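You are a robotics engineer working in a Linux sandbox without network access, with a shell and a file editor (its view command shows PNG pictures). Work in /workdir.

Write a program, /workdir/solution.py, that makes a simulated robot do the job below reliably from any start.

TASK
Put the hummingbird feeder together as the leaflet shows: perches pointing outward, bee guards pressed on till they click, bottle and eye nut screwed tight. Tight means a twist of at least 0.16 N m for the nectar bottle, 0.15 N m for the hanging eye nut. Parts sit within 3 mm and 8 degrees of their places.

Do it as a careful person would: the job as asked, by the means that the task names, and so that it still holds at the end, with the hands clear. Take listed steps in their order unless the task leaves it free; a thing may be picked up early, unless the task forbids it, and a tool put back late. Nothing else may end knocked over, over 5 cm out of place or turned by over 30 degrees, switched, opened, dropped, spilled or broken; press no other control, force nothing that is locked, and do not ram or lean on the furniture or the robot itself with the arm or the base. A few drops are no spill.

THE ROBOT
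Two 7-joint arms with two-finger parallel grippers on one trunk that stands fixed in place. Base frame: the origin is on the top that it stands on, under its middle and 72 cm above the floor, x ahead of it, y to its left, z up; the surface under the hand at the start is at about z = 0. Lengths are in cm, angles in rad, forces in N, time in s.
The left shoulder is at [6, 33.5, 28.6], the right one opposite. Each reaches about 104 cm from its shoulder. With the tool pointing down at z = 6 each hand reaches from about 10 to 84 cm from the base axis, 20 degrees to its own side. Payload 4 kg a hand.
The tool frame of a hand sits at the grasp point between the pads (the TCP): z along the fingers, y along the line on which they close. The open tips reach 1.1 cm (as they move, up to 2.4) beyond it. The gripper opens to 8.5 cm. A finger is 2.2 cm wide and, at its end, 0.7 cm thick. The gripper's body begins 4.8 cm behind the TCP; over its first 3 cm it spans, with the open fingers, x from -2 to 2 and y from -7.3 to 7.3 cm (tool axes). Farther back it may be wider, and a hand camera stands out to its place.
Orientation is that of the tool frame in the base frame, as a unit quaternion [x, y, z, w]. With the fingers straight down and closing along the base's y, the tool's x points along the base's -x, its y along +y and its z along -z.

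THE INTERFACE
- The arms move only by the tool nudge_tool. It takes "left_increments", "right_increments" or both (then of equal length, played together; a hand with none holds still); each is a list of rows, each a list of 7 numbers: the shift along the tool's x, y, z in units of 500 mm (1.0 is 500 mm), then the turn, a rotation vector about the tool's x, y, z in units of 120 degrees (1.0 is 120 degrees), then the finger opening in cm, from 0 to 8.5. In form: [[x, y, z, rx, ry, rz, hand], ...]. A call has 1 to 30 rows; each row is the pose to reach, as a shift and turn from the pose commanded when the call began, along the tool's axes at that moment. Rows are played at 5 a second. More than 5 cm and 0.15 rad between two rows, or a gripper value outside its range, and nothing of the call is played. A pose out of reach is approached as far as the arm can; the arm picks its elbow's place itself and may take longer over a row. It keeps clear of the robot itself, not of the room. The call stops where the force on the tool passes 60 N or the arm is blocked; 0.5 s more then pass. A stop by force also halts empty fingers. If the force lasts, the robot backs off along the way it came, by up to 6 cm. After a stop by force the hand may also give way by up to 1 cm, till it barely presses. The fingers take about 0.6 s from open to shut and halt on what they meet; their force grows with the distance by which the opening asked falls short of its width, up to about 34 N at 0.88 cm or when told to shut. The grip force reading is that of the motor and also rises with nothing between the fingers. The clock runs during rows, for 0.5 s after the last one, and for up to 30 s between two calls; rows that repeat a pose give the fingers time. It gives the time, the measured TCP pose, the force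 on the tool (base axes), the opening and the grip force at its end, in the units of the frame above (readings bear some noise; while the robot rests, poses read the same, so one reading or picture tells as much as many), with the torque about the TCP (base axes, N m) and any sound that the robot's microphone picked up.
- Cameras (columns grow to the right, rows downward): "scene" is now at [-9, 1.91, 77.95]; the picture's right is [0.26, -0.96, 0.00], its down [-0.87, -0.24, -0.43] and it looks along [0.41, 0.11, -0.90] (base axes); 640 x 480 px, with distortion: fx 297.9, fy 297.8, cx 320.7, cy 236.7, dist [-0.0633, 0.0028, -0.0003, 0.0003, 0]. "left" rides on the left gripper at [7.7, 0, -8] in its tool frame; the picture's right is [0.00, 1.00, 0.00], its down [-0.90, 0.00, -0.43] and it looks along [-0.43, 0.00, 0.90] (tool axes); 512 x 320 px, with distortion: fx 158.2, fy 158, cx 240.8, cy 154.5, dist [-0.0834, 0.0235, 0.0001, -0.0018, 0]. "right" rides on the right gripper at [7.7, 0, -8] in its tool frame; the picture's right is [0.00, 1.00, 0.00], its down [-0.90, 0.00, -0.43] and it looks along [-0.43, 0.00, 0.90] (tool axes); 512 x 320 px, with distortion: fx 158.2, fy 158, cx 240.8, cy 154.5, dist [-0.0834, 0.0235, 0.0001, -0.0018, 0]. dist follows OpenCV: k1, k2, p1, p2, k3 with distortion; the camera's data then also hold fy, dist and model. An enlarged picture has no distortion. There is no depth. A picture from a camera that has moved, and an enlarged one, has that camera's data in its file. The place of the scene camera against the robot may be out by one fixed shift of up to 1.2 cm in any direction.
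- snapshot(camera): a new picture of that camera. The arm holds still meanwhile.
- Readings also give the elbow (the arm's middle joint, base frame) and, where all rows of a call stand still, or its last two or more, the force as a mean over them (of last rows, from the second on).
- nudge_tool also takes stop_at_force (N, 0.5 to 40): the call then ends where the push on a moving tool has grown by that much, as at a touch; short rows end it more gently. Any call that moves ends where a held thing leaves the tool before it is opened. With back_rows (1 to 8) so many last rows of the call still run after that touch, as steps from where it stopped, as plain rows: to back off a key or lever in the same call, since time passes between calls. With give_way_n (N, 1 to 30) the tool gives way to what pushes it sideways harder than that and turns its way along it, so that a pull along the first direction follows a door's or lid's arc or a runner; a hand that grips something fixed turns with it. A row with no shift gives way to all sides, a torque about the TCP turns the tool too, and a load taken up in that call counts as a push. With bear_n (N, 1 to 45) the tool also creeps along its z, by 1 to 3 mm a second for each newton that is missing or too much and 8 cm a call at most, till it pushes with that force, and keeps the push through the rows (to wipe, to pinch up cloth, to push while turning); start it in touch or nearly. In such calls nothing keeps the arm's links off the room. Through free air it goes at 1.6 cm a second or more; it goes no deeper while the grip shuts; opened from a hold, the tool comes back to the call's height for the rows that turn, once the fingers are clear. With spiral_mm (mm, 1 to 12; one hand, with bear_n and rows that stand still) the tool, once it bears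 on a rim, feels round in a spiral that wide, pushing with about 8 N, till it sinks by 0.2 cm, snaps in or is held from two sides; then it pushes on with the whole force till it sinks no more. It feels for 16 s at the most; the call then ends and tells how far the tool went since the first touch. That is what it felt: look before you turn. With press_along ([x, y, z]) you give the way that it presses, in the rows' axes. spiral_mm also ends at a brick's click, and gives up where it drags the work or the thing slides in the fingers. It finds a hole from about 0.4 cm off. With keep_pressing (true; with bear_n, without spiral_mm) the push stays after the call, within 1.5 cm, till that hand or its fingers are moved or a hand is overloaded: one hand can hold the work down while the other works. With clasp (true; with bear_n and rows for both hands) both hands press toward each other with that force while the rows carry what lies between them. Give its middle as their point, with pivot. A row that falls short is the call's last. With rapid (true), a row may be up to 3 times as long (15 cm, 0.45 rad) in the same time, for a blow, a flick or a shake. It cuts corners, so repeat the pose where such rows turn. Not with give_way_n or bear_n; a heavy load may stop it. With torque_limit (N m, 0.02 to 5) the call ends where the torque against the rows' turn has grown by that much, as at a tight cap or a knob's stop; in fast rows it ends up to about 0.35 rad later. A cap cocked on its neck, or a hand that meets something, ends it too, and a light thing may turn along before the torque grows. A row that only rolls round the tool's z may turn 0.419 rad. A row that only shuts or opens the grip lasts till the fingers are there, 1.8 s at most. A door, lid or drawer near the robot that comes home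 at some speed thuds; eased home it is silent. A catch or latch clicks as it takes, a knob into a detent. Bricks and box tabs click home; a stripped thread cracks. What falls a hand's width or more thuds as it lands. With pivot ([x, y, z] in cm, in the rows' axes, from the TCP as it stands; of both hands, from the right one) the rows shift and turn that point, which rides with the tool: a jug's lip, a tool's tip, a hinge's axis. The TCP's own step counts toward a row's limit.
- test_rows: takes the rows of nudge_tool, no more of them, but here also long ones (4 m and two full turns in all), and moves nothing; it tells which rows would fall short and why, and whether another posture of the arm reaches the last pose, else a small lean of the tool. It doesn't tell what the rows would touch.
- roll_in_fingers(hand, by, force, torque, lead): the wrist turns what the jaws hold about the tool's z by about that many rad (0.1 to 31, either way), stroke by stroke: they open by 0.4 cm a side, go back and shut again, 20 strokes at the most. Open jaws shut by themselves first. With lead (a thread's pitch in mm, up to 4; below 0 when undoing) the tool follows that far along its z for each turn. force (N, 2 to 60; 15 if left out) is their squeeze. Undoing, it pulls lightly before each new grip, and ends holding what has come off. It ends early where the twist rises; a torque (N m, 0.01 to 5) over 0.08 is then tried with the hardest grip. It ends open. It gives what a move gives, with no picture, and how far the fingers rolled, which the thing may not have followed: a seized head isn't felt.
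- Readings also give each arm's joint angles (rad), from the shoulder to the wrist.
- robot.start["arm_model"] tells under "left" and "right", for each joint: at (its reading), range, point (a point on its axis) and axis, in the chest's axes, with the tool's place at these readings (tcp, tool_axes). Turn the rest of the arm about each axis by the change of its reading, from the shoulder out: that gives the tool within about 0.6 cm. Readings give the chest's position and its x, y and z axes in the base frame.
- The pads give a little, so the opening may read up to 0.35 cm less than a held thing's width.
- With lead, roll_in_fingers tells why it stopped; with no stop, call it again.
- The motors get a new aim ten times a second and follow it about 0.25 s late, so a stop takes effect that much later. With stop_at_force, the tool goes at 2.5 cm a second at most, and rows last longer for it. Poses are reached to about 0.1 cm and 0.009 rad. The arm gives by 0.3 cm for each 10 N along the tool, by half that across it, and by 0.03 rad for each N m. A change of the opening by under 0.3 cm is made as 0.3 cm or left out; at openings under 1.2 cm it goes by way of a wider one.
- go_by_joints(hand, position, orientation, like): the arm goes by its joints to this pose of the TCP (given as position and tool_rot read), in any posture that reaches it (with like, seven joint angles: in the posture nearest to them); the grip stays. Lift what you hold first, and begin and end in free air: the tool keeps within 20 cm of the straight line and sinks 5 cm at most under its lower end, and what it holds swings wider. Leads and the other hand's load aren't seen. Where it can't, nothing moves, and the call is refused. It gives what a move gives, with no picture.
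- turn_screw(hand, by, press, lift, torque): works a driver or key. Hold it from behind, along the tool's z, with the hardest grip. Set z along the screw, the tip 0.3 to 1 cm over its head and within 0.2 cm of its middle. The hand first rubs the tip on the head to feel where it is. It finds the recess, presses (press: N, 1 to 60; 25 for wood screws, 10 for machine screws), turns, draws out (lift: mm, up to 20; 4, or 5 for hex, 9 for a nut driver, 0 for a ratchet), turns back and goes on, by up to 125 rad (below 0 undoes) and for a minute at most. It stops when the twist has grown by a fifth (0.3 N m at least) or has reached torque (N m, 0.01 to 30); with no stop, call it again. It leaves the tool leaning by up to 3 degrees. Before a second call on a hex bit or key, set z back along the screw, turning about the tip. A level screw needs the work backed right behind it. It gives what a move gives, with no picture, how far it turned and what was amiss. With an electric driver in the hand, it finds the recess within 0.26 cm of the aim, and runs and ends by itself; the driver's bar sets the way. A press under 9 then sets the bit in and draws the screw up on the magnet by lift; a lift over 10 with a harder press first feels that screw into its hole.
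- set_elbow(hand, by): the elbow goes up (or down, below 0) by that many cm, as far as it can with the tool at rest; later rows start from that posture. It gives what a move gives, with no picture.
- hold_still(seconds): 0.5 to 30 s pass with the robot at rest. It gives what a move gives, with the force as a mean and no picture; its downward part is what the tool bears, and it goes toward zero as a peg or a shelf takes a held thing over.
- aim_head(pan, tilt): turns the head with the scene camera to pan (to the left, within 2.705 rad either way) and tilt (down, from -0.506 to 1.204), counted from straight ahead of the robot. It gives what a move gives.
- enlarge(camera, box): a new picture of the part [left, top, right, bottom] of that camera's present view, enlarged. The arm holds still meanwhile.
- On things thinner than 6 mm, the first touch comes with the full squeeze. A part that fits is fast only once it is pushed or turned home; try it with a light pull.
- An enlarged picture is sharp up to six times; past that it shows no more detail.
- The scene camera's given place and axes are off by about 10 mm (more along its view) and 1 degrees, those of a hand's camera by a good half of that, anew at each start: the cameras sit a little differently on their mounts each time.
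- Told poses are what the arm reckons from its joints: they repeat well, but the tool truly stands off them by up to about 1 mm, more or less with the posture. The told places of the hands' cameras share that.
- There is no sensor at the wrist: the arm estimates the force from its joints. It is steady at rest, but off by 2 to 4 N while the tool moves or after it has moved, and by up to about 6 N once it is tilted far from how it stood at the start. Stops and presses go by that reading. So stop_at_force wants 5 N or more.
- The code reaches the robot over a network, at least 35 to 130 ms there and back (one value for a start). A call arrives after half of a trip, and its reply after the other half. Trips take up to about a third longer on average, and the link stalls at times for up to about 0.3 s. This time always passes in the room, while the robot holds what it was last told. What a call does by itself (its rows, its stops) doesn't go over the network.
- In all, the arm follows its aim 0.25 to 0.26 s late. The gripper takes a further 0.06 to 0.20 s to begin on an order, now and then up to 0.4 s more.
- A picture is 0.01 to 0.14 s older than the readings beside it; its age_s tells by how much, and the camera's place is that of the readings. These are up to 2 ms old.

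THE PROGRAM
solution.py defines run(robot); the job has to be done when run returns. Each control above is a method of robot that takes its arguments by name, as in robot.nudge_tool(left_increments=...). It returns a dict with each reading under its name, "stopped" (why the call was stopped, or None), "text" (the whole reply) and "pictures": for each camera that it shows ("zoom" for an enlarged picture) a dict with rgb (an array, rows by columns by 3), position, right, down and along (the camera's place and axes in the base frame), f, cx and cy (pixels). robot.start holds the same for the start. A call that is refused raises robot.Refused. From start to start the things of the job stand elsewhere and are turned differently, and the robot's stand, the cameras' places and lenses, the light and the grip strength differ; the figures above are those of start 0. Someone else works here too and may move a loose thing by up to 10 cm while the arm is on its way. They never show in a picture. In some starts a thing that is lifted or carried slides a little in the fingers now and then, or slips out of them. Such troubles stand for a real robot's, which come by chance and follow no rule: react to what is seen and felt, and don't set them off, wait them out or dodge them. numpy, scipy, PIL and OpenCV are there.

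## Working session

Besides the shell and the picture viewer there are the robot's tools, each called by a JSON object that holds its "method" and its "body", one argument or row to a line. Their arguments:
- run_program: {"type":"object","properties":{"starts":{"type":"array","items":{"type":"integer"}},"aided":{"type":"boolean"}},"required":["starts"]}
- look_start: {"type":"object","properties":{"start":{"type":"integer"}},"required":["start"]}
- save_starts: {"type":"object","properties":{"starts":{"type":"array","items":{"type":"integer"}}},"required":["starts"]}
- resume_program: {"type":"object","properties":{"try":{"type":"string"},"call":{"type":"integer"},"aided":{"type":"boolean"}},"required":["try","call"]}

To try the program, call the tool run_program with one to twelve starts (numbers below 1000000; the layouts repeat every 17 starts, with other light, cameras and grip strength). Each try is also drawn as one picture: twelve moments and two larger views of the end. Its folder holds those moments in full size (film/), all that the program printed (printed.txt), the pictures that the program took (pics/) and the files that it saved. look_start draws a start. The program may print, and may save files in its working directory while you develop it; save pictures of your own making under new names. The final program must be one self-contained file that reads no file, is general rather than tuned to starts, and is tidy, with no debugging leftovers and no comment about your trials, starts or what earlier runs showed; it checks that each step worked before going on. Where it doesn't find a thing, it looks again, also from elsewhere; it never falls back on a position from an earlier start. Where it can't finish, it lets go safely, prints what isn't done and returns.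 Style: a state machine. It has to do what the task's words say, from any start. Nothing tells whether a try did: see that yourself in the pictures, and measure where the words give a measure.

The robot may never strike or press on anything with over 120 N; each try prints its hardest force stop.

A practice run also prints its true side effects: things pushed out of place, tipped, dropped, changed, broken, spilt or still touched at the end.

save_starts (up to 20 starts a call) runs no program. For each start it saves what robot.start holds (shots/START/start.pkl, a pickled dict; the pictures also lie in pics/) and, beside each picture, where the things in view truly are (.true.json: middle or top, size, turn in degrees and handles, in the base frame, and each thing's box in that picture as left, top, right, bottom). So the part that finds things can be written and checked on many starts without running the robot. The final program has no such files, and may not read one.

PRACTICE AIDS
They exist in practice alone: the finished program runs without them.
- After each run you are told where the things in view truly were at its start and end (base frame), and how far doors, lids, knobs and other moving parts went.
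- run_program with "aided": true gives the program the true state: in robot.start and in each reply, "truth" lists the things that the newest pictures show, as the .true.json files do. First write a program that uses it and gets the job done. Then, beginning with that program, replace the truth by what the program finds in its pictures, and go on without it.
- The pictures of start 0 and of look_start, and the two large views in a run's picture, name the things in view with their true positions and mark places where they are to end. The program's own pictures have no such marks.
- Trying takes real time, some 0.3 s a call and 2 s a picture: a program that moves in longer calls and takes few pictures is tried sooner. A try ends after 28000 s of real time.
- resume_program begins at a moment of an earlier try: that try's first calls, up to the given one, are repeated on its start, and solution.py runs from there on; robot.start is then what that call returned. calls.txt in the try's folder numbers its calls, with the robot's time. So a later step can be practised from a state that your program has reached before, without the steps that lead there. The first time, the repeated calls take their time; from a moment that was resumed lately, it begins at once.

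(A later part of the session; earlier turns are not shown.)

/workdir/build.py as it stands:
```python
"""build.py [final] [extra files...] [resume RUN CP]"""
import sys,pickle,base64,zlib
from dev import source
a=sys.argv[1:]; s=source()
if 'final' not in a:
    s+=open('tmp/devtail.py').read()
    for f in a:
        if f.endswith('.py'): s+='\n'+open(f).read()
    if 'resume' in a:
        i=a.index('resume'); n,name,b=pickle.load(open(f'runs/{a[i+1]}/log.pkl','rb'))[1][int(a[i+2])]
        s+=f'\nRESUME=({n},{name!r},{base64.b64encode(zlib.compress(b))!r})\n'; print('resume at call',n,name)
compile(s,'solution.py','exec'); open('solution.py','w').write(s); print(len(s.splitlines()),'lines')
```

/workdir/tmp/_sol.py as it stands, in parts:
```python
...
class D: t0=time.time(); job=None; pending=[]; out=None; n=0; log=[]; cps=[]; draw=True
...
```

```bash
cd /workdir && cat src/g_robot.py src/h_world.py
```

```text
# ---------------------------------------------------------------- the robot

BACK = 5.0
GIVE = 0.03
PARK = np.array([0.0, -0.1, 0.0, 1.0, 0.0, 1.5, 0.0])


def parking(q):
    """The posture that has an arm out of the way, with the hand rolled as in another one."""
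    return np.r_[PARK[:6], q[6]]


class Arm:
    """One arm, its camera and what it holds."""

    def __init__(self, name, body, start):
        self.name, self.body, self.eye = name, body, Eye()
        self.chain = Chain(start["arm_model"][name], frame(np.transpose(start["chest axes"]), start["chest position"]))
        self.column = column_balls(self.chain)
        picture = start["pictures"][name]
        self.lens = np.array([[picture["f"], 0, picture["cx"]], [0, picture["fy"], picture["cy"]], [0, 0, 1]])
        self.distortion, self.size = np.array(picture["dist"], float), np.array(picture["rgb"].shape[1::-1])
        self.mount = inverse(self.pose) @ told_pose(picture)
        self.opening, self.load, self.hold, self.held_width = OPEN, None, None, 0.0

    def read(self, key):
        return np.array(self.body.reading[f"{self.name}_{key}"], float)

    @property
    def q(self):
        return self.read("joint angles")

    @property
    def pose(self):
        return frame(Rotation.from_quat(self.read("tool_rot")).as_matrix(), self.read("position"))

    @property
    def width(self):
        return round(float(np.clip(self.read("grip_width"), 0, OPEN)), 1)

    @property
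    def other(self):
        return self.body.arms[1 - self.body.arms.index(self)]

    @property
    def twist(self):
        """The torque against a clockwise turn about the upright."""
        return self.read("ft_torque")[2]

    @property
    def parked(self):
        return self.is_at(parking(self.q))

    def is_at(self, q):
        """Whether the arm stands in a posture, but for a little swivel."""
        points = self.chain.forward([self.q, q])[1]
        return norm(points[0] - points[1]).max() < 2.5 and np.abs(self.q - q)[3:].max() < 0.25

    def balls(self, q):
        tool, points, _ = self.chain.forward(q)
        return np.vstack([link_balls(points), moved_balls(tool, hand_balls(self.width))])

    def glide(self, poses, **options):
        """Moves the tool through poses; returns the last reply, which tells if it was stopped."""
        for first in range(0, len(poses), 30):
            local = inverse(self.pose) @ np.array(poses[first:first + 30])
            rows = np.column_stack([local[:, :3, 3] / 50, rotvec(local[:, :3, :3]) / (2 * PI / 3),
                                    np.full(len(local), self.opening)])
            reply = self.body.call("nudge_tool", **{self.name + "_increments": rows.tolist()}, **options)
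            if reply["stopped"]:
                break
        return reply

    def line(self, target, step=1.5, **options):
        return self.glide(between(self.pose, target, step), **options)

    def grip(self, opening):
        self.opening = float(np.clip(opening, 0, OPEN))
        self.glide([self.pose])

    def take(self, part, hold):
        """Notes a part as held, at a pose in the tool frame."""
        self.load, self.hold, self.held_width = part, hold, self.width

    @property
    def cargo(self):
        """The balls that stand for the load in the tool frame, in a list that is empty without a load."""
        return [moved_balls(self.hold, self.load.kind.balls)] if self.load else []

    @property
    def lost_load(self):
        return bool(self.load) and self.width < max(self.held_width - 0.35, 0.15)

    def check_load(self):
        if self.lost_load:
            raise Trouble(f"the {self.load.kind.name} slipped out of the fingers")

    def measure_load(self, view, others, swivels=(0, 0.3, -0.3, 0.6, -0.6)):
        """Finds out from a view how the load sits in the fingers; tells whether it was seen."""
        load = self.load
        tool, tried = load.pose @ inverse(self.hold), []
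        view = view.around(load.middle, load.solid.radius + 1.5, 60 / load.solid.radius + 20)
        for swivel in swivels:
            trial = Thing(load.kind, tool @ turn_about(Y * swivel, Z * (tip_reach(self.width) - 0.4)) @ self.hold)
            trial.expect(HELD, tool[:3, :3])
            slide(view, trial, 0.8, others, level=False)
            if swivel or norm(trial.pose[:3, 3] - load.pose[:3, 3]) > 0.25:
                trial.expect(LOOSE, tool[:3, :3])
            fit([trial], [view], reaches_for(view, trial, 0.15), others)
            tried.append(trial)
            if trial.score > 0.62:
                break
        best = max(tried, key=lambda trial: trial.score)
        if best.score > 0.38:
            load.pose, load.score, self.hold = best.pose, best.score, inverse(tool) @ best.pose
        return best.score > 0.38

    def bear(self, force, poses=(), **options):
        """Pushes straight down with a force, standing still or moving through poses."""
        return self.glide(poses or [self.pose] * 5, bear_n=force, press_along=(-self.pose[2, :3]).tolist(), **options)

    def ease(self):
        """Takes the push off the tool."""
        self.line(shift(Z * GIVE * max(self.read("contact_force")[2], 0)) @ self.pose)

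    def orbit(self, axis, by, step=0.14):
        """Poses that turn the tool clockwise, seen from above, about an upright axis."""
        return [turn_about(-Z * part, axis) @ self.pose for part in np.linspace(0, by, int(abs(by) / step) + 2)[1:]]

    def roll(self, by, step=0.4):
        """Poses that turn the tool about its own axis, clockwise as the hand sees it."""
        return [self.pose @ turn(Z * part) for part in np.linspace(0, by, int(abs(by) / step) + 2)[1:]]

    def rolled_since(self, pose):
        return (heading(inverse(pose) @ self.pose) + 0.5) % (2 * PI) - 0.5

    def release(self, opening):
        """Lets go of the load and backs off."""
        self.load.pose = self.pose @ self.hold
        self.load = None
        self.grip(opening)
        self.line(self.pose @ shift(0, 0, -BACK), 1.0)

    def swing_to(self, q):
        """Goes to a posture by the joints or, if the robot will not do that, along the same way with the tool."""
        tool = self.chain.forward(q)[0]
        try:
            return self.body.call("go_by_joints", hand=self.name, position=tool[:3, 3].tolist(),
                                  orientation=Rotation.from_matrix(tool[:3, :3]).as_quat().tolist(), like=q.tolist())
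        except Trouble:
            return self.glide(self.chain.forward(np.linspace(self.q, q, int(np.abs(q - self.q).max() / 0.03) + 2))[0][1:])

    def photograph(self, point, radius):
        """An enlarged view of the things within a radius of a point."""
        local = carry(inverse(self.pose @ self.mount @ self.eye.fix), point)
        pixel = cv2.projectPoints(local[None], np.zeros(3), np.zeros(3), self.lens, self.distortion)[0].ravel()
        half = np.clip(self.lens[0, 0] * radius / max(local[2], 1) / self.size[1], 1 / 12, 0.5) * self.size
        corner = np.clip(pixel - half, 0, self.size - 2 * half)
        picture = self.body.enlarge(self.name, np.r_[corner, corner + 2 * half])
        tool = told_pose(picture) @ inverse(self.mount)
        if self.load:
            self.load.pose = tool @ self.hold
        return View(picture, self.eye, [(solid, tool) for solid in hand_screens(self.width)],
                    np.vstack([self.body.trunk, self.other.balls(self.other.q)]))


class Body:
    """The link to the robot, with its latest readings."""

    def __init__(self, robot):
        self.robot, self.reading, self.eye = robot, dict(robot.start), Eye(1.3, 0.017)
        self.pan, self.clicks = robot.start["head pan, tilt"][0], 0
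        self.arms = [Arm(name, self, robot.start) for name in HANDS]
        self.trunk = np.vstack([MAST, *(arm.column for arm in self.arms)])

    def call(self, control, **arguments):
        try:
            reply = getattr(self.robot, control)(**arguments)
        except self.robot.Refused as refusal:
            raise Trouble(f"{control} was refused: {refusal}") from None
        self.reading.update(reply)
        self.clicks += any(sound in str(reply.get("heard")) for sound in ("snap", "click"))
        return reply

    def rest(self):
        self.call("hold_still", seconds=0.5)

    def enlarge(self, camera, box):
        return self.call("enlarge", camera=camera, box=[int(round(edge)) for edge in box])["pictures"]["zoom"]

    def overview(self, aside=0.0):
        """The scene camera's whole view, put together from enlarged parts."""
        self.call("aim_head", pan=float(self.pan + aside), tilt=1.15)
        tiles = [self.enlarge("scene", (left, top, left + 224, top + 168)) for top in (0, 156, 312) for left in (0, 208, 416)]
        return View(stitch(tiles), self.eye, balls=np.vstack([self.trunk, *(arm.balls(arm.q) for arm in self.arms)]))


# ---------------------------------------------------------------- what is known about the table

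CEILING = 105.0
FURNITURE = (LEAFLET, RACK, STAND)


def ball_room(balls, obstacles, limit):
    """For each ball its clearance from a set of balls, up to a limit."""
    centres, radii = balls[:, :3], balls[:, 3]
    outside = norm(np.clip(obstacles[:, :3], centres.min(axis=0), centres.max(axis=0)) - obstacles[:, :3])
    near = obstacles[outside < obstacles[:, 3] + radii.max() + limit]
    return (cdist(centres, near[:, :3]) - near[:, 3]).min(axis=1, initial=np.inf) - radii


def lies_over(upper, lower):
    """How many points of one thing lie straight above points of another."""
    above, below = upper.cloud, lower.cloud
    distance, nearest = cKDTree(below[:, :2]).query(above[:, :2], distance_upper_bound=0.6 * lower.kind.spacing)
    hit = np.isfinite(distance)
    return np.sum(above[hit, 2] > below[nearest[hit], 2] + 0.1) * upper.kind.spacing ** 2


class World:
    """The table, the feeder as far as it is built, and the other things."""

    def __init__(self):
        self.table, self.wall, self.feeder, self.things = None, np.inf, [], []
        self.hints, self.cells, self.visits = [], np.zeros((0, 3)), np.zeros(0)

    @property
    def basin(self):
        return self.feeder[0]

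    @property
    def loose(self):
        return [thing for thing in self.things if thing.kind in PARTS]

    def all_but(self, *things):
        return [thing for thing in (*self.feeder, *self.things) if thing not in things]

    def of(self, kind):
        return [thing for thing in self.things if thing.kind is kind]

    def set_table(self, table, leaflet, shoulders):
        """Takes the table with its y axis toward the wall, which is behind the leaflet."""
        if table.pose[:3, 1] @ leaflet.pose[:3, 0] < 0:
            table.pose = table.pose @ turn(Z * PI)
        self.table = table
        self.wall = max(TABLE_SIZE[1] / 2 - 1.5, carry(inverse(table.pose), shoulders)[:, 1].max() + 8.5)
        self.things = [leaflet] + [thing for thing in self.things if thing.kind is not LEAFLET]

    def clearance(self, balls, obstacles, skip=(), limit=0.5, floor=1.0):
        """The least clearance of each set of balls from the room, the things and some other balls.

        Height above the table counts with the weight `floor`.
        """
        flat = balls.reshape(-1, 4)
        centres, radii = flat[:, :3], flat[:, 3]
        room = np.minimum(floor * (centres[:, 2] - radii - 0.1) + radii, CEILING - centres[:, 2])
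        if self.table:
            local = carry(inverse(self.table.pose), centres)
            beyond = (np.abs(local[:, :2]) - TABLE_SIZE / 2).max(axis=1)
            room = np.minimum(room, np.maximum(20 - beyond, centres[:, 2] - 33))
            room = np.minimum(room, 6 * (self.wall - local[:, 1] - radii) + radii)
        room = np.minimum(room - radii, ball_room(flat, obstacles, limit))
        low, high = centres.min(axis=0), centres.max(axis=0)
        for thing in self.all_but(*skip):
            reach = radii + thing.doubt + limit
            if norm(np.clip(thing.middle, low, high) - thing.middle) < thing.solid.radius + reach.max():
                room = np.minimum(room, thing.distance(centres, reach) - radii - thing.doubt)
        return np.minimum(room.reshape(balls.shape[:-1]).min(axis=-1), limit)

    def riders(self, part):
        """The loose things that would be lifted with a part."""
        return [thing for thing in neighbours(self.loose, part.middle, part.solid.radius)
                if thing is not part and lies_over(thing, part) > max(0.4, lies_over(part, thing))]

    def in_sight(self, view, points, besides=None):
        """Which points a view shows."""
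        points = np.atleast_2d(points)
        solids = [*shapes(self.all_but(besides)), *view.screens]
        return view.open_to(points) & ~hidden(view, view.local(points), solids)

    def track(self, view, thing, reach=0.5):
        """Refits a thing close to its known pose; tells whether it is still there."""
        others = neighbours(self.all_but(thing), thing.middle, thing.solid.radius + 8)
        near = view.around(thing.middle, thing.solid.radius + reach + 1, 60 / thing.solid.radius + 10)
        trial = Thing(thing.kind, thing.pose)
        slide(near, trial, reach, others)
        fit([trial.expect(SNUG)], [near], reaches_for(near, trial, 0.12), others)
        trial.score = rate(near, trial, others)
        if trial.score > 0.8 * GOOD:
            thing.pose, thing.score, thing.doubt = trial.pose, trial.score, doubt_in(view, thing)
        return trial.score > 0.8 * GOOD

    def observe(self, view, kinds=BY_SIZE):
        """Brings what is known about the things up to date with a view."""
        if len(self.cells) and view.screens:
            self.visits += 0.5 * self.in_sight(view, self.cells) * (norm(self.cells - view.pose[:3, 3]) < 45)
        stale = []
        for thing in list(self.things):
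            if thing.kind in kinds and self.in_sight(view, thing.cloud[::len(thing.solid.cloud) // 30], thing).mean() > 0.6:
                if thing.doubt > 0.3 or filled(view, thing, self.all_but(thing)) < 0.5:
                    stale.append(thing)
        self.things = [thing for thing in self.things if thing not in stale]
        self.hints = [(kind, spot) for kind, spot in self.hints if kind not in kinds or not self.in_sight(view, spot)[0]]
        for kind in kinds:
            for old in [thing for thing in stale if thing.kind is kind]:
                guesses = [old.pose] if kind in FURNITURE or old.doubt < 0.5 else []
                new = recognise(view, kind, old.middle, old.doubt + 0.4, self.all_but(), guesses, 3)
                if new and new.score > GOOD and not clashes(new, self.all_but()):
                    old.pose, old.score, old.doubt = new.pose, new.score, doubt_in(view, new)
                    self.things.append(old)
                elif kind in FURNITURE:
                    self.things.append(old)
            if sum(thing.kind is kind for thing in self.feeder) < kind.count:
                found, odd = discover(view, kind, self.all_but(), self.table)
                self.hints += [(kind, spot) for spot in odd]
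                self.admit(view, kind, found)

    def admit(self, view, kind, found):
        """Adds new things of a kind, and forgets the least certain ones if there are too many."""
        for thing in found:
            thing.doubt = doubt_in(view, thing)
        known = sorted(found + self.of(kind), key=lambda thing: (thing.doubt, -thing.score))
        room = kind.count - sum(thing.kind is kind for thing in self.feeder)
        self.things = [thing for thing in self.things if thing.kind is not kind] + known[:room]
        self.hints += [(kind, thing.middle) for thing in known[room:]]

    def refit_feeder(self, view, others, reach, spread):
        """The motion that takes the feeder to where a view shows it, and how well it fits there."""
        others = [*neighbours(self.things, self.basin.middle, 20), *others]
        trial = [Thing(thing.kind, thing.pose) for thing in self.feeder]
        outlines = [Outline(view, thing, [other for other in (*others, *trial) if other is not thing]) for thing in trial]
        guide = max(outlines, key=lambda outline: outline.weight.sum() * outline.thing.solid.radius ** 0.5)
        middle = carry(guide.thing.pose, guide.points).mean(axis=0) if len(guide.points) else guide.thing.middle
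        moved = view.on_level(view.project(middle) + guide.best_shift(reach * view.scale(middle))[1], middle[2])
        displace(trial, shift(moved - middle))
        trial[0].expect(spread).belief = shift(*trial[0].pose[:2, 3], 0) @ turn(Z * heading(trial[0].pose))
        fit(trial[:1], [view], reaches_for(view, guide.thing, 0.15), others, riders=trial[1:])
        return trial[0].pose @ inverse(self.basin.pose), guide.thing.score, trial[0].score

    def track_feeder(self, view, others=()):
        """Refits the feeder as a whole, close to its known pose; tells whether it is still there."""
        motion, score, basin_score = self.refit_feeder(view, others, 0.6, FLAT)
        found = score > 0.4 and basin_score > 0.36
        if found:
            displace(self.feeder, motion)
        return found

    def find_feeder(self, view, others=()):
        """Looks for the feeder farther afield, should it have been moved; tells whether it is found."""
        if self.track_feeder(view, others):
            return True
        before, spots = self.basin.pose, grid(self.basin.middle, 14, 0.5)
        riders = [(thing.kind, (inverse(before) @ thing.pose).round(6)) for thing in self.feeder[1:]]
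        basin = find_basin(view, spots[on_table(self.table, spots, 5)], [*self.things, *others], riders)
        if not basin or basin.score < 0.33:
            return False

        def merit(pose):
            tops = [Thing(kind, pose @ seat) for kind, seat in riders if seat[:2, 3].any()]
            return sum(filled(view, top, self.things) for top in tops) - 0.1 * gap(pose, before)[1]

        motion = max((basin.pose @ twin for twin in BASIN.twins), key=merit) @ inverse(before)
        displace(self.feeder, motion)
        if self.track_feeder(view, others) or not view.screens:
            return True
        displace(self.feeder, inverse(motion))
        return False


def doubt_in(view, thing):
    """How far off a pose may be that was found in a view."""
    return 0.9 if not view.screens else 0.5 if view.scale(thing.middle) < 14 else 0.15
```

```bash
cd /workdir && cat src/i_plan.py
```

```text
# ---------------------------------------------------------------- planning

LIFT, MARGIN = 6.0, 2.0
GAPS = (0.3, 0.55, 0.9)


class Grasps:
    """All the ways to hold a part of some kind, as tool poses in the part's frame."""

    def __init__(self, kind):
        sides, depths = (values.ravel() for values in np.meshgrid(
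            np.arange(-0.9, 1.0, 0.3), (-0.1, 0.15, 0.3, 0.45, 0.6, 0.8, 1.1, 1.5, 2.0)))
        part, records = Thing(kind, np.eye(4)), []
        for grip, roll in itertools.product(kind.grips, np.arange(36) * 10 * DEG):
            across = unit(cross(grip.axis, Z if abs(grip.axis[2]) < 0.99 else X))
            centre = frame(np.column_stack([across, grip.axis, cross(across, grip.axis)]), grip.places.mean(axis=0))
            centre, tip = centre @ turn(Y * roll), tip_reach(grip.width)
            tools = centre @ np.array([shift(side, 0, depth - tip) for side, depth in zip(sides, depths)])
            places = carry(inverse(centre), grip.places)
            inside = np.minimum(1.1 - np.abs(places[:, 0] - sides[:, None]), depths[:, None] - places[:, 2])
            quality = (0.8 * ramp(inside, -0.1, 0.25) + 0.2 * ramp(inside, 0.25, 0.9)).mean(axis=1)
            balls = moved_balls(tools, hand_balls(round(grip.width + 2 * GAPS[0], 1))).reshape(-1, 4)
            room = (part.distance(balls[:, :3], balls[:, 3] + 0.2) - balls[:, 3]).reshape(len(tools), -1).min(axis=1)
            wider = carry(inverse(centre), kind.solid.cloud)
            wider = wider[np.abs(wider[:, 1]) > grip.width / 2 + 0.12]
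            room[((np.abs(wider[:, 0] - sides[:, None]) < 1.2) & (np.abs(wider[:, 2] - depths[:, None] + 1.9) < 2)).any(axis=1)] = 0
            family = len(records)
            records += [(tools[k], quality[k], grip.width, grip.exact, family)
                        for k in np.flatnonzero((room > 0.1) & (quality > 0.3))]
        self.tools, self.quality, self.widths, self.exact, self.families = map(np.array, zip(*records))
        slant = angle(carry(self.tools, [(7.7, 0, -8)])[:, 0], Z)
        self.blindness = np.maximum(np.abs(slant - 32 * DEG) - 15 * DEG, 0)
        marks = np.array([[(x, y * (width / 2 + 1.05), tip_reach(width)) for x in (-1.1, 1.1) for y in (-1, 1)]
                          + [(0, 0, -11.6), (-4, 0, -10.8), (8.4, 0, -9.6)] for width in self.widths])
        self.marks = np.float32(marks @ np.swapaxes(self.tools[:, :3, :3], 1, 2) + self.tools[:, None, :3, 3])

    def screen(self, chain, poses, floor, index):
        """For part poses and grasps: whether the arm may reach with the hand above a floor, and the tool's lean."""
        tools = self.tools[index]
        heights = np.float32(poses[:, 2, :3]) @ self.marks[index].reshape(-1, 3).T
        heights = (heights.reshape(len(poses), len(index), 7) - np.float32([0, 0, 0, 0, 4.6, 2.2, 2.5])).min(axis=2)
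        reached = chain.within_reach(carry(poses, tools[:, :3, 3] - chain.hand * tools[:, :3, 2]))
        lean = np.arccos(np.clip(-poses[:, 2, :3] @ tools[:, :3, 2].T, -1, 1))
        return reached & (heights + poses[:, 2, 3:] > floor + 0.16), lean


grasps_of = functools.lru_cache(None)(Grasps)


class Goal:
    """Poses, any of which would do for a part; with `step`, they are seats on the feeder."""

    def __init__(self, poses, step=None, costs=0.0):
        self.poses, self.step, self.costs = np.array(poses), step, costs + np.zeros(len(poses))
        self.floor = self.poses[0, 2, 3] if step else 0.0
        self.lean = step.lean if step else PI / 2

    def way_up(self, tool, kind):
        """The corners of the way from the tool's pose at the goal to where it hovers before."""
        if not self.step:
            return [shift(Z * LIFT) @ tool]
        above = shift(Z * (self.step.entry + 3)) @ tool
        return [above, shift(-unit(tool[:3, 0] * (1, 1, 0)) * min(kind.girth + 1, 8)) @ above]


class Visit:
    """A call of the hand at a tool pose, with its postures backed off empty and raised with the part."""

    def __init__(self, tool, opening, backed, raised):
        self.tool, self.opening, self.backed, self.raised = tool, opening, backed, raised


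class Plan:
    """How an arm takes a part to a goal. The part is expected to turn by `twist` as the fingers shut."""

    def __init__(self, arm, grasp, width, twist, goal, pick, place):
        self.arm, self.grasp, self.width, self.twist = arm, grasp, width, twist
        self.goal, self.pick, self.place = goal, pick, place
        self.end = place.tool @ inverse(grasp)


def twisted(part, twist):
    return turn_about(Z * twist, part.middle) @ part.pose


def effort(chain, q, reference):
    """The cost of postures: the way there, and how awkward they are."""
    way = np.abs(q - reference)
    return (way.max(axis=-1) + way.mean(axis=-1) + np.abs(q[..., 2]) + 0.3 * np.abs(q[..., 4])
            + 0.8 * (q[..., 5] * reference[5] < 0) + 2 * np.maximum(0.3 - np.abs(q[..., 5]), 0)
            + 4 * np.maximum(0.3 - chain.slack(q), 0))


class Pilot:
    """Plans the arms' motions among the things, and moves them through free air."""

    def __init__(self, body, world):
        self.body, self.world, self.random = body, world, np.random.default_rng(0)
        self.misses = 0

    def room(self, arm, q, opening, load=(), skip=(), limit=0.5, other=PARK, floor=1.0):
        """The clearance of an arm's postures; `load` holds balls in the tool frame."""
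        tools, points, _ = arm.chain.forward(q)
        hand = moved_balls(tools, np.vstack([hand_balls(round(opening, 1)), *load]))
        links, mate = link_balls(points), arm.other.balls(other)
        upper = links[:, :7]
        folded = norm(hand[:, :, None, :3] - upper[:, None, :, :3]) - hand[:, :, None, 3] - upper[:, None, :, 3]
        lower = np.hstack([hand, links[:, 7:]])
        sheets = [(sheet.distance(links[..., :3], 10 + limit) - links[..., 3]).min(axis=1) - 2.5
                  for sheet in self.world.of(LEAFLET)]
        return np.min([self.world.clearance(lower, np.vstack([self.body.trunk, mate]), skip, limit, floor),
                       self.world.clearance(upper, np.vstack([MAST, arm.other.column, mate]), skip, limit),
                       folded.min(axis=(1, 2)), *sheets], axis=0)

    def escapes(self, arm, q):
        """A posture, and some others above and behind it."""
        tool, result = arm.chain.forward(q)[0], [q]
        for height, back in ((7, 0), (0, 12), (14, 5), (30, 0)):
            path, able = arm.chain.follow(q, between(tool, shift(Z * height) @ tool @ shift(0, 0, -back), 3.5))
            result.append(path[-1] if able else q - np.eye(7)[1] * (height + back / 3) / 70)
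        return result

    def route(self, arm, start, goal, opening, load=(), skip=(), other=PARK):
        """A short list of postures that leads to a goal by straight and free joint moves, if there is any."""
        ends = np.array([start, goal])

        def room(q):
            return self.room(arm, q, opening, load, skip, MARGIN + 0.1, other, floor=0.28)

        tight, tips = room(ends), arm.chain.forward(ends)[0][:, :3, 3]
        nodes = [*self.escapes(arm, ends[0]), *self.escapes(arm, ends[1])]
        middle = (nodes[4] + nodes[9]) / 2
        scatter = np.random.default_rng(self.misses).normal(0, 0.35, (14, 7))
        detours = [np.r_[middle[0], PARK[1:6], middle[6]], *(middle + scatter)]
        nodes += [q for q in detours if arm.chain.slack(q) > 0.1]

        @functools.lru_cache(None)
        def free(a, b):
            q = np.linspace(nodes[a], nodes[b], int(np.abs(nodes[b] - nodes[a]).max() / 0.025) + 2)
            away = cdist(arm.chain.forward(q)[0][:, :3, 3], tips)
            need = np.minimum((tight - 0.25 + 0.13 * np.maximum(away - 4, 0)).min(axis=1), MARGIN)
            return all((room(q[part]) >= need[part]).all() for part in (np.s_[::6], np.s_[:]))

        chains = [list(dict.fromkeys([0, a, *via, b, 5])) for a in range(5) for b in range(5, 10)
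                  for via in [[], *([k] for k in range(10, len(nodes)))]]
        heights = arm.chain.forward(nodes)[0][:, 2, 3] * bool(load)
        chains.sort(key=lambda chain: heights[chain].max() / 25
                    + sum(0.3 + np.abs(nodes[b] - nodes[a]).max() for a, b in zip(chain, chain[1:])))
        return next(([nodes[k] for k in chain] for chain in chains
                     if free(chain[-2], 5) and all(map(free, chain, chain[1:]))), None)

    def pieces(self, arm, a, b):
        """Splits a joint move until the tool keeps near the straight line of each piece."""
        tips = arm.chain.forward(np.linspace(a, b, 9))[0][:, :3, 3]
        if norm(tips - np.linspace(tips[0], tips[-1], 9)).max() < 13 and tips[:, 2].min() > tips[[0, -1], 2].min() - 3:
            return [b]
        return self.pieces(arm, a, (a + b) / 2) + self.pieces(arm, (a + b) / 2, b)

    def travel(self, arm, goal):
        """Takes an arm to a posture; tells whether there was a way."""
        for _ in range(3):
            route = self.route(arm, arm.q, goal, arm.width, arm.cargo, other=arm.other.q)
            if route is None:
                break
            for q in [q for a, b in zip(route, route[1:]) for q in self.pieces(arm, a, b)]:
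                stopped = np.abs(arm.q - q).max() > 0.005 and arm.swing_to(q)["stopped"]
                if stopped or arm.lost_load:
                    raise Trouble(f"the {arm.name} arm was stopped on its way: {stopped}")
                if not arm.is_at(q):
                    break
            else:
                return True
        return np.less(gap(arm.pose, arm.chain.forward(goal)[0]), (0.6, 0.05)).all()

    def reach(self, arm, goal):
        """Takes an arm to a posture, by way of its parking place if need be."""
        if not (self.travel(arm, goal) or self.travel(arm, parking(goal)) and self.travel(arm, goal)):
            self.misses += 1
            raise Trouble(f"the {arm.name} arm finds no way to its goal")

    def park(self, arm):
        if not arm.parked:
            self.reach(arm, parking(arm.q))

    def go(self, arm, goal):
        self.park(arm.other)
        self.reach(arm, goal)

    def face(self, arm, point, earlier=(), besides=()):
        """Takes a hand's camera to a good view of a point, unlike the earlier camera poses; tells if it did."""
        self.park(arm.other)
        sight = np.array([-np.sin(12 * DEG), 0, np.cos(12 * DEG)])
        choices = list(itertools.product((24, 31, 40, 52), np.arange(12) * PI / 6, np.array([-62, -48, -35, -12, 10, 30]) * DEG))
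        tools = np.array([shift(point) @ pointing(azimuth, lean) @ shift(-distance * sight - arm.mount[:3, 3])
                          for distance, azimuth, lean in choices])
        distance, _, lean = np.transpose(choices)
        cameras = tools @ arm.mount
        cost = (distance - 24) / 8 + np.abs(np.abs(lean + 12 * DEG) - 23 * DEG) * 2
        for camera in earlier:
            cost += 2 * np.exp(-(angle(cameras[:, :3, 0], camera[:3, 0]) / 1.2) ** 2)
            cost += 2 * np.exp(-(angle(cameras[:, :3, 3] - point, camera[:3, 3] - point) / 0.4) ** 2)
        line = point + unit(cameras[:, None, :3, 3] - point) * np.r_[2.5:10:1.0, 10:24:2.0][:, None]
        blocked = self.world.clearance(np.pad(line, ((0, 0), (0, 0), (0, 1)), constant_values=0.5), self.body.trunk, besides) < 0
        index, q = arm.chain.postures(tools, (0.0, 0.6, -0.6))
        order = np.argsort((cost + 5 * blocked)[index] + 0.6 * effort(arm.chain, q, arm.q))
        free = (k for batch in np.array_split(order, len(order) // 20 + 1) if len(batch)
                for k in batch[self.room(arm, q[batch], arm.width, arm.cargo, limit=3) > 2.5])
        return any(self.travel(arm, q[k]) for k in itertools.islice(free, 6))

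    def leeway(self, arm, q, axis, opening, skip):
        """How far the tool can turn from a posture about an upright axis: counter-clockwise and clockwise."""
        tool, spans = arm.chain.forward(q)[0], []
        for way in (Z, -Z):
            path = arm.chain.follow(q, [turn_about(way * a, axis) @ tool for a in np.arange(1, 36) * 0.15])[0]
            free = (self.room(arm, path, opening, skip=skip) > -0.05) & (arm.chain.slack(path) > 0.03) & (np.abs(path[:, 6]) < 2.75)
            spans.append(0.15 * np.cumprod(free).sum())
        return spans

    def stand_over(self, arms, tools, opening, skip, rise, turning=0.0):
        """Takes a hand to a height over one of the tool poses, with room for turning; returns the arm and that pose."""
        for arm in arms:
            index, q = arm.chain.postures(tools, (0.0, 0.45, -0.45))
            raised, able = arm.chain.follow(q, [shift(Z * rise * share) @ np.array(tools)[index] for share in (0.3, 0.6, 1)])
            for k in np.argsort(effort(arm.chain, q, arm.q) + 0.5 * bool(turning) * arm.chain.sense[6] * q[:, 6])[:12]:
                if (able[k] and self.room(arm, np.vstack([q[k], raised[:, k]]), opening, skip=skip).min() > -0.05
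                        and (not turning or sum(self.leeway(arm, q[k], tools[0][:3, 3], opening, skip)) > turning)):
                    arm.grip(opening)
                    self.go(arm, raised[-1, k])
                    return arm, tools[index[k]]
        raise Trouble("no hand can stand over the feeder")

    def widest_gaps(self, tools, widths, skip):
        """For each tool pose the widest free gap between pad and part, or 0 if there is none."""
        gaps, index = np.zeros(len(tools)), np.arange(len(tools))
        for gap in GAPS:
            if len(index):
                balls = np.array([moved_balls(tools[k], hand_balls(round(widths[k] + 2 * gap, 1))) for k in index])
                index = index[self.world.clearance(balls, self.body.trunk, skip, 0.1) > 0]
                gaps[index] = gap
        return gaps

    def visit(self, arm, tool, width, gap, load, way_up, skip, reference):
        """The best visit to a tool pose, if there is any."""
        chain, opening = arm.chain, max(width + 2 * gap, 1.3)
        q = chain.postures([tool])[1]
        if not len(q):
            return None
        backed, able = chain.follow(q, between(tool, tool @ shift(0, 0, -BACK), 1.25))
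        raised, fit_to = chain.follow(q, [pose for a, b in zip([tool, *way_up], way_up) for pose in between(a, b, 1.25)])
        for k in np.argsort(effort(chain, q, reference)):
            if (able[k] and fit_to[k] and self.room(arm, np.vstack([q[k], backed[:, k]]), opening, skip=skip).min() > -0.05
                    and self.room(arm, raised[:, k], width, skip=skip).min() > -0.05
                    and self.room(arm, raised[-3:, k], width, [load], skip).min() > 0):
                return Visit(tool, opening, backed[-1, k], raised[-1, k])
        return None

    def placing(self, arm, kind, grasp, width, goal, skip, reference):
        """The best visit that takes a part in a given grasp to a goal, if there is any."""
        tools = goal.poses @ grasp
        lean = angle(tools[:, :3, 2], -Z)
        able = (lean < goal.lean) & arm.chain.within_reach(tools[:, :3, 3] - arm.chain.hand * tools[:, :3, 2])
        able &= moved_balls(tools, finger_balls(width))[..., 2].min(axis=1) > goal.floor + 0.45
        cost = 0.6 * lean ** 3 + goal.costs + 0.03 * angle(tools[:, :3, 0], arm.chain.forward(reference)[0][:3, 0])
        tools = tools[able][np.argsort(cost[able])[:32]]
        gaps, load = self.widest_gaps(tools, np.full(len(tools), width), skip), moved_balls(inverse(grasp), kind.balls)
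        visits = (self.visit(arm, tools[k], width, gaps[k], load, goal.way_up(tools[k], kind), skip, reference)
                  for k in np.flatnonzero(gaps)[:5])
        return next(filter(None, visits), None)

    def transfer(self, arm, part, goal, skip=(), twist=0.0):
        """A plan for an arm to take a part to a goal with one grasp, if there is any."""
        kind, start, skip = part.kind, twisted(part, twist), (part, *skip)
        spin = turn(Z * np.arctan2(start[2, 1], start[2, 0]) * (kind.period < FIFTH and abs(start[2, 2]) < 0.95))
        grasps = grasps_of(kind)
        index = np.flatnonzero(grasps.exact | (goal.step is None))
        able, lean = grasps.screen(arm.chain, (start @ spin)[None], max(part.cloud[:, 2].min(), -0.05), index)
        index = index[able[0]]
        score = grasps.quality[index] + 0.1 * grasps.exact[index] - 0.1 * lean[able] - 0.4 * lean[able] ** 3
        score -= grasps.blindness[index] * bool(goal.step)
        able, lean = grasps.screen(arm.chain, goal.poses @ spin, goal.floor, index)
        picks = start @ spin @ grasps.tools[index]
        score += np.where(able & (lean < goal.lean), -0.1 * lean - 0.6 * lean ** 3 - goal.costs[:, None], -np.inf).max(axis=0)
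        score += self.random.uniform(0, 0.02, len(index)) - 0.02 * angle(picks[:, :3, 0], arm.pose[:3, 0])
        order = np.argsort(-score)[:min(np.isfinite(score).sum(), 3000)]
        widths, families, failures = grasps.widths[index], grasps.families[index], collections.Counter()
        for batch in np.array_split(order, len(order) // 150 + 1):
            gaps = self.widest_gaps(picks[batch], widths[batch], skip)
            for k, gap in sorted(zip(batch, gaps), key=lambda pair: -score[pair[0]] - 0.3 * pair[1]):
                if gap < GAPS[-1 if twist else 0] or failures[families[k]] >= 10 or len(failures) > 40:
                    continue
                grasp = spin @ grasps.tools[index[k]]
                load = moved_balls(inverse(grasp), kind.balls)
                pick = self.visit(arm, picks[k], widths[k], gap, load, [shift(Z * LIFT) @ picks[k]], skip, arm.q)
                place = pick and self.placing(arm, kind, grasp, widths[k], goal, skip, pick.raised)
                if (place and self.route(arm, parking(pick.backed), pick.backed, pick.opening, skip=skip[1:])
                        and self.route(arm, pick.raised, place.raised, widths[k], [load], skip)):
                    return Plan(arm, grasp, widths[k], twist, goal, pick, place)
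                failures[families[k]] += 2 if pick and not place else 5
        return None

    def in_the_way(self, plan, part):
        """The loose things that a plan would touch."""
        balls = np.vstack([moved_balls(visit.tool @ shift(0, 0, -back), hand_balls(round(visit.opening, 1)))
                           for visit in (plan.pick, plan.place) for back in (0, BACK)]
                          + [moved_balls(plan.end, part.kind.balls)])
        return [thing for thing in self.world.loose if thing is not part
                and (thing.distance(balls[:, :3], balls[:, 3] + 1) - balls[:, 3]).min() < thing.doubt]

    def clear_spots(self, arm, part, count=2):
        """Places on the table with room all round, where this arm and, if possible, the other one can work."""
        spots = grid((35, 0), 66, 3)
        spots = spots[on_table(self.world.table, spots, 10) & (norm(spots - self.world.basin.middle) > 19 + part.solid.radius)]
        balls = np.column_stack([spots[:, :2], np.full(len(spots), 13.0), np.zeros(len(spots))])
        room = np.min([ball_room(balls, self.body.trunk, 20) - 5]
                      + [thing.distance(spots, 20.0) - 6 * (thing.kind is LEAFLET) for thing in self.world.all_but(part)]
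                      + [norm(spots - spot) + 1 for _, spot in self.world.hints], axis=0) - part.solid.radius
        strain = [np.maximum(np.abs(norm(spots[:, :2] - one.chain.shoulder[:2]) - 50) - 10, 0) for one in (arm, arm.other)]
        cost = (0.3 * strain[0] + 0.1 * strain[1] + 0.03 * norm(spots - self.world.basin.middle)
                + 0.5 * np.maximum(10 - room, 0) + 50 * (room < 2.5) + self.random.uniform(0, 0.5, len(spots)))
        chosen = []
        for _ in range(count):
            chosen.append(spots[cost.argmin()])
            cost[norm(spots - chosen[-1]) < 9] = np.inf
        return chosen

    def resting_places(self, arm, part):
        """Goals that lay a part in a clear spot: in its handiest rest, tipped from that more and more, or as it is."""
        kind, spots = part.kind, self.clear_spots(arm, part)
        for lies in (*kind.drops, [kind.at_rest(part.pose)[0]]):
            lies = [kind.lowered(shift(-carry(lie, kind.solid.middle)) @ lie) for lie in lies]
            poses = np.array([shift(spot) @ turn(Z * yaw) @ lie for spot in spots for yaw in np.arange(8) * PI / 4 for lie in lies])
            yield Goal([*poses, *shift(Z * 0.7) @ poses], costs=np.repeat([0, 0.35], len(poses)))

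    def set_aside(self, arms, part, skip=()):
        """A plan that lays a part in a clear spot, the handiest way up that can be had."""
        goals = [list(self.resting_places(arm, part)) for arm in arms]
        tries = [(arm, goal, 0) for rank in zip(*goals) for arm, goal in zip(arms, rank)]
        tries += [(arm, own[-1], twist) for twist in (0.25, -0.25, 0.5, -0.5) for arm, own in zip(arms, goals) if part.kind is PERCH]
        return next(filter(None, (self.transfer(arm, part, goal, skip, twist) for arm, goal, twist in tries)), None)
```

```bash
cd /workdir && cat > tmp/x6.py <<'E'
def setup(job):
    D.limit=3000; D.wall=4800; D.most=12
E
python build.py tmp/x6.py
```

```text
2816 lines
```

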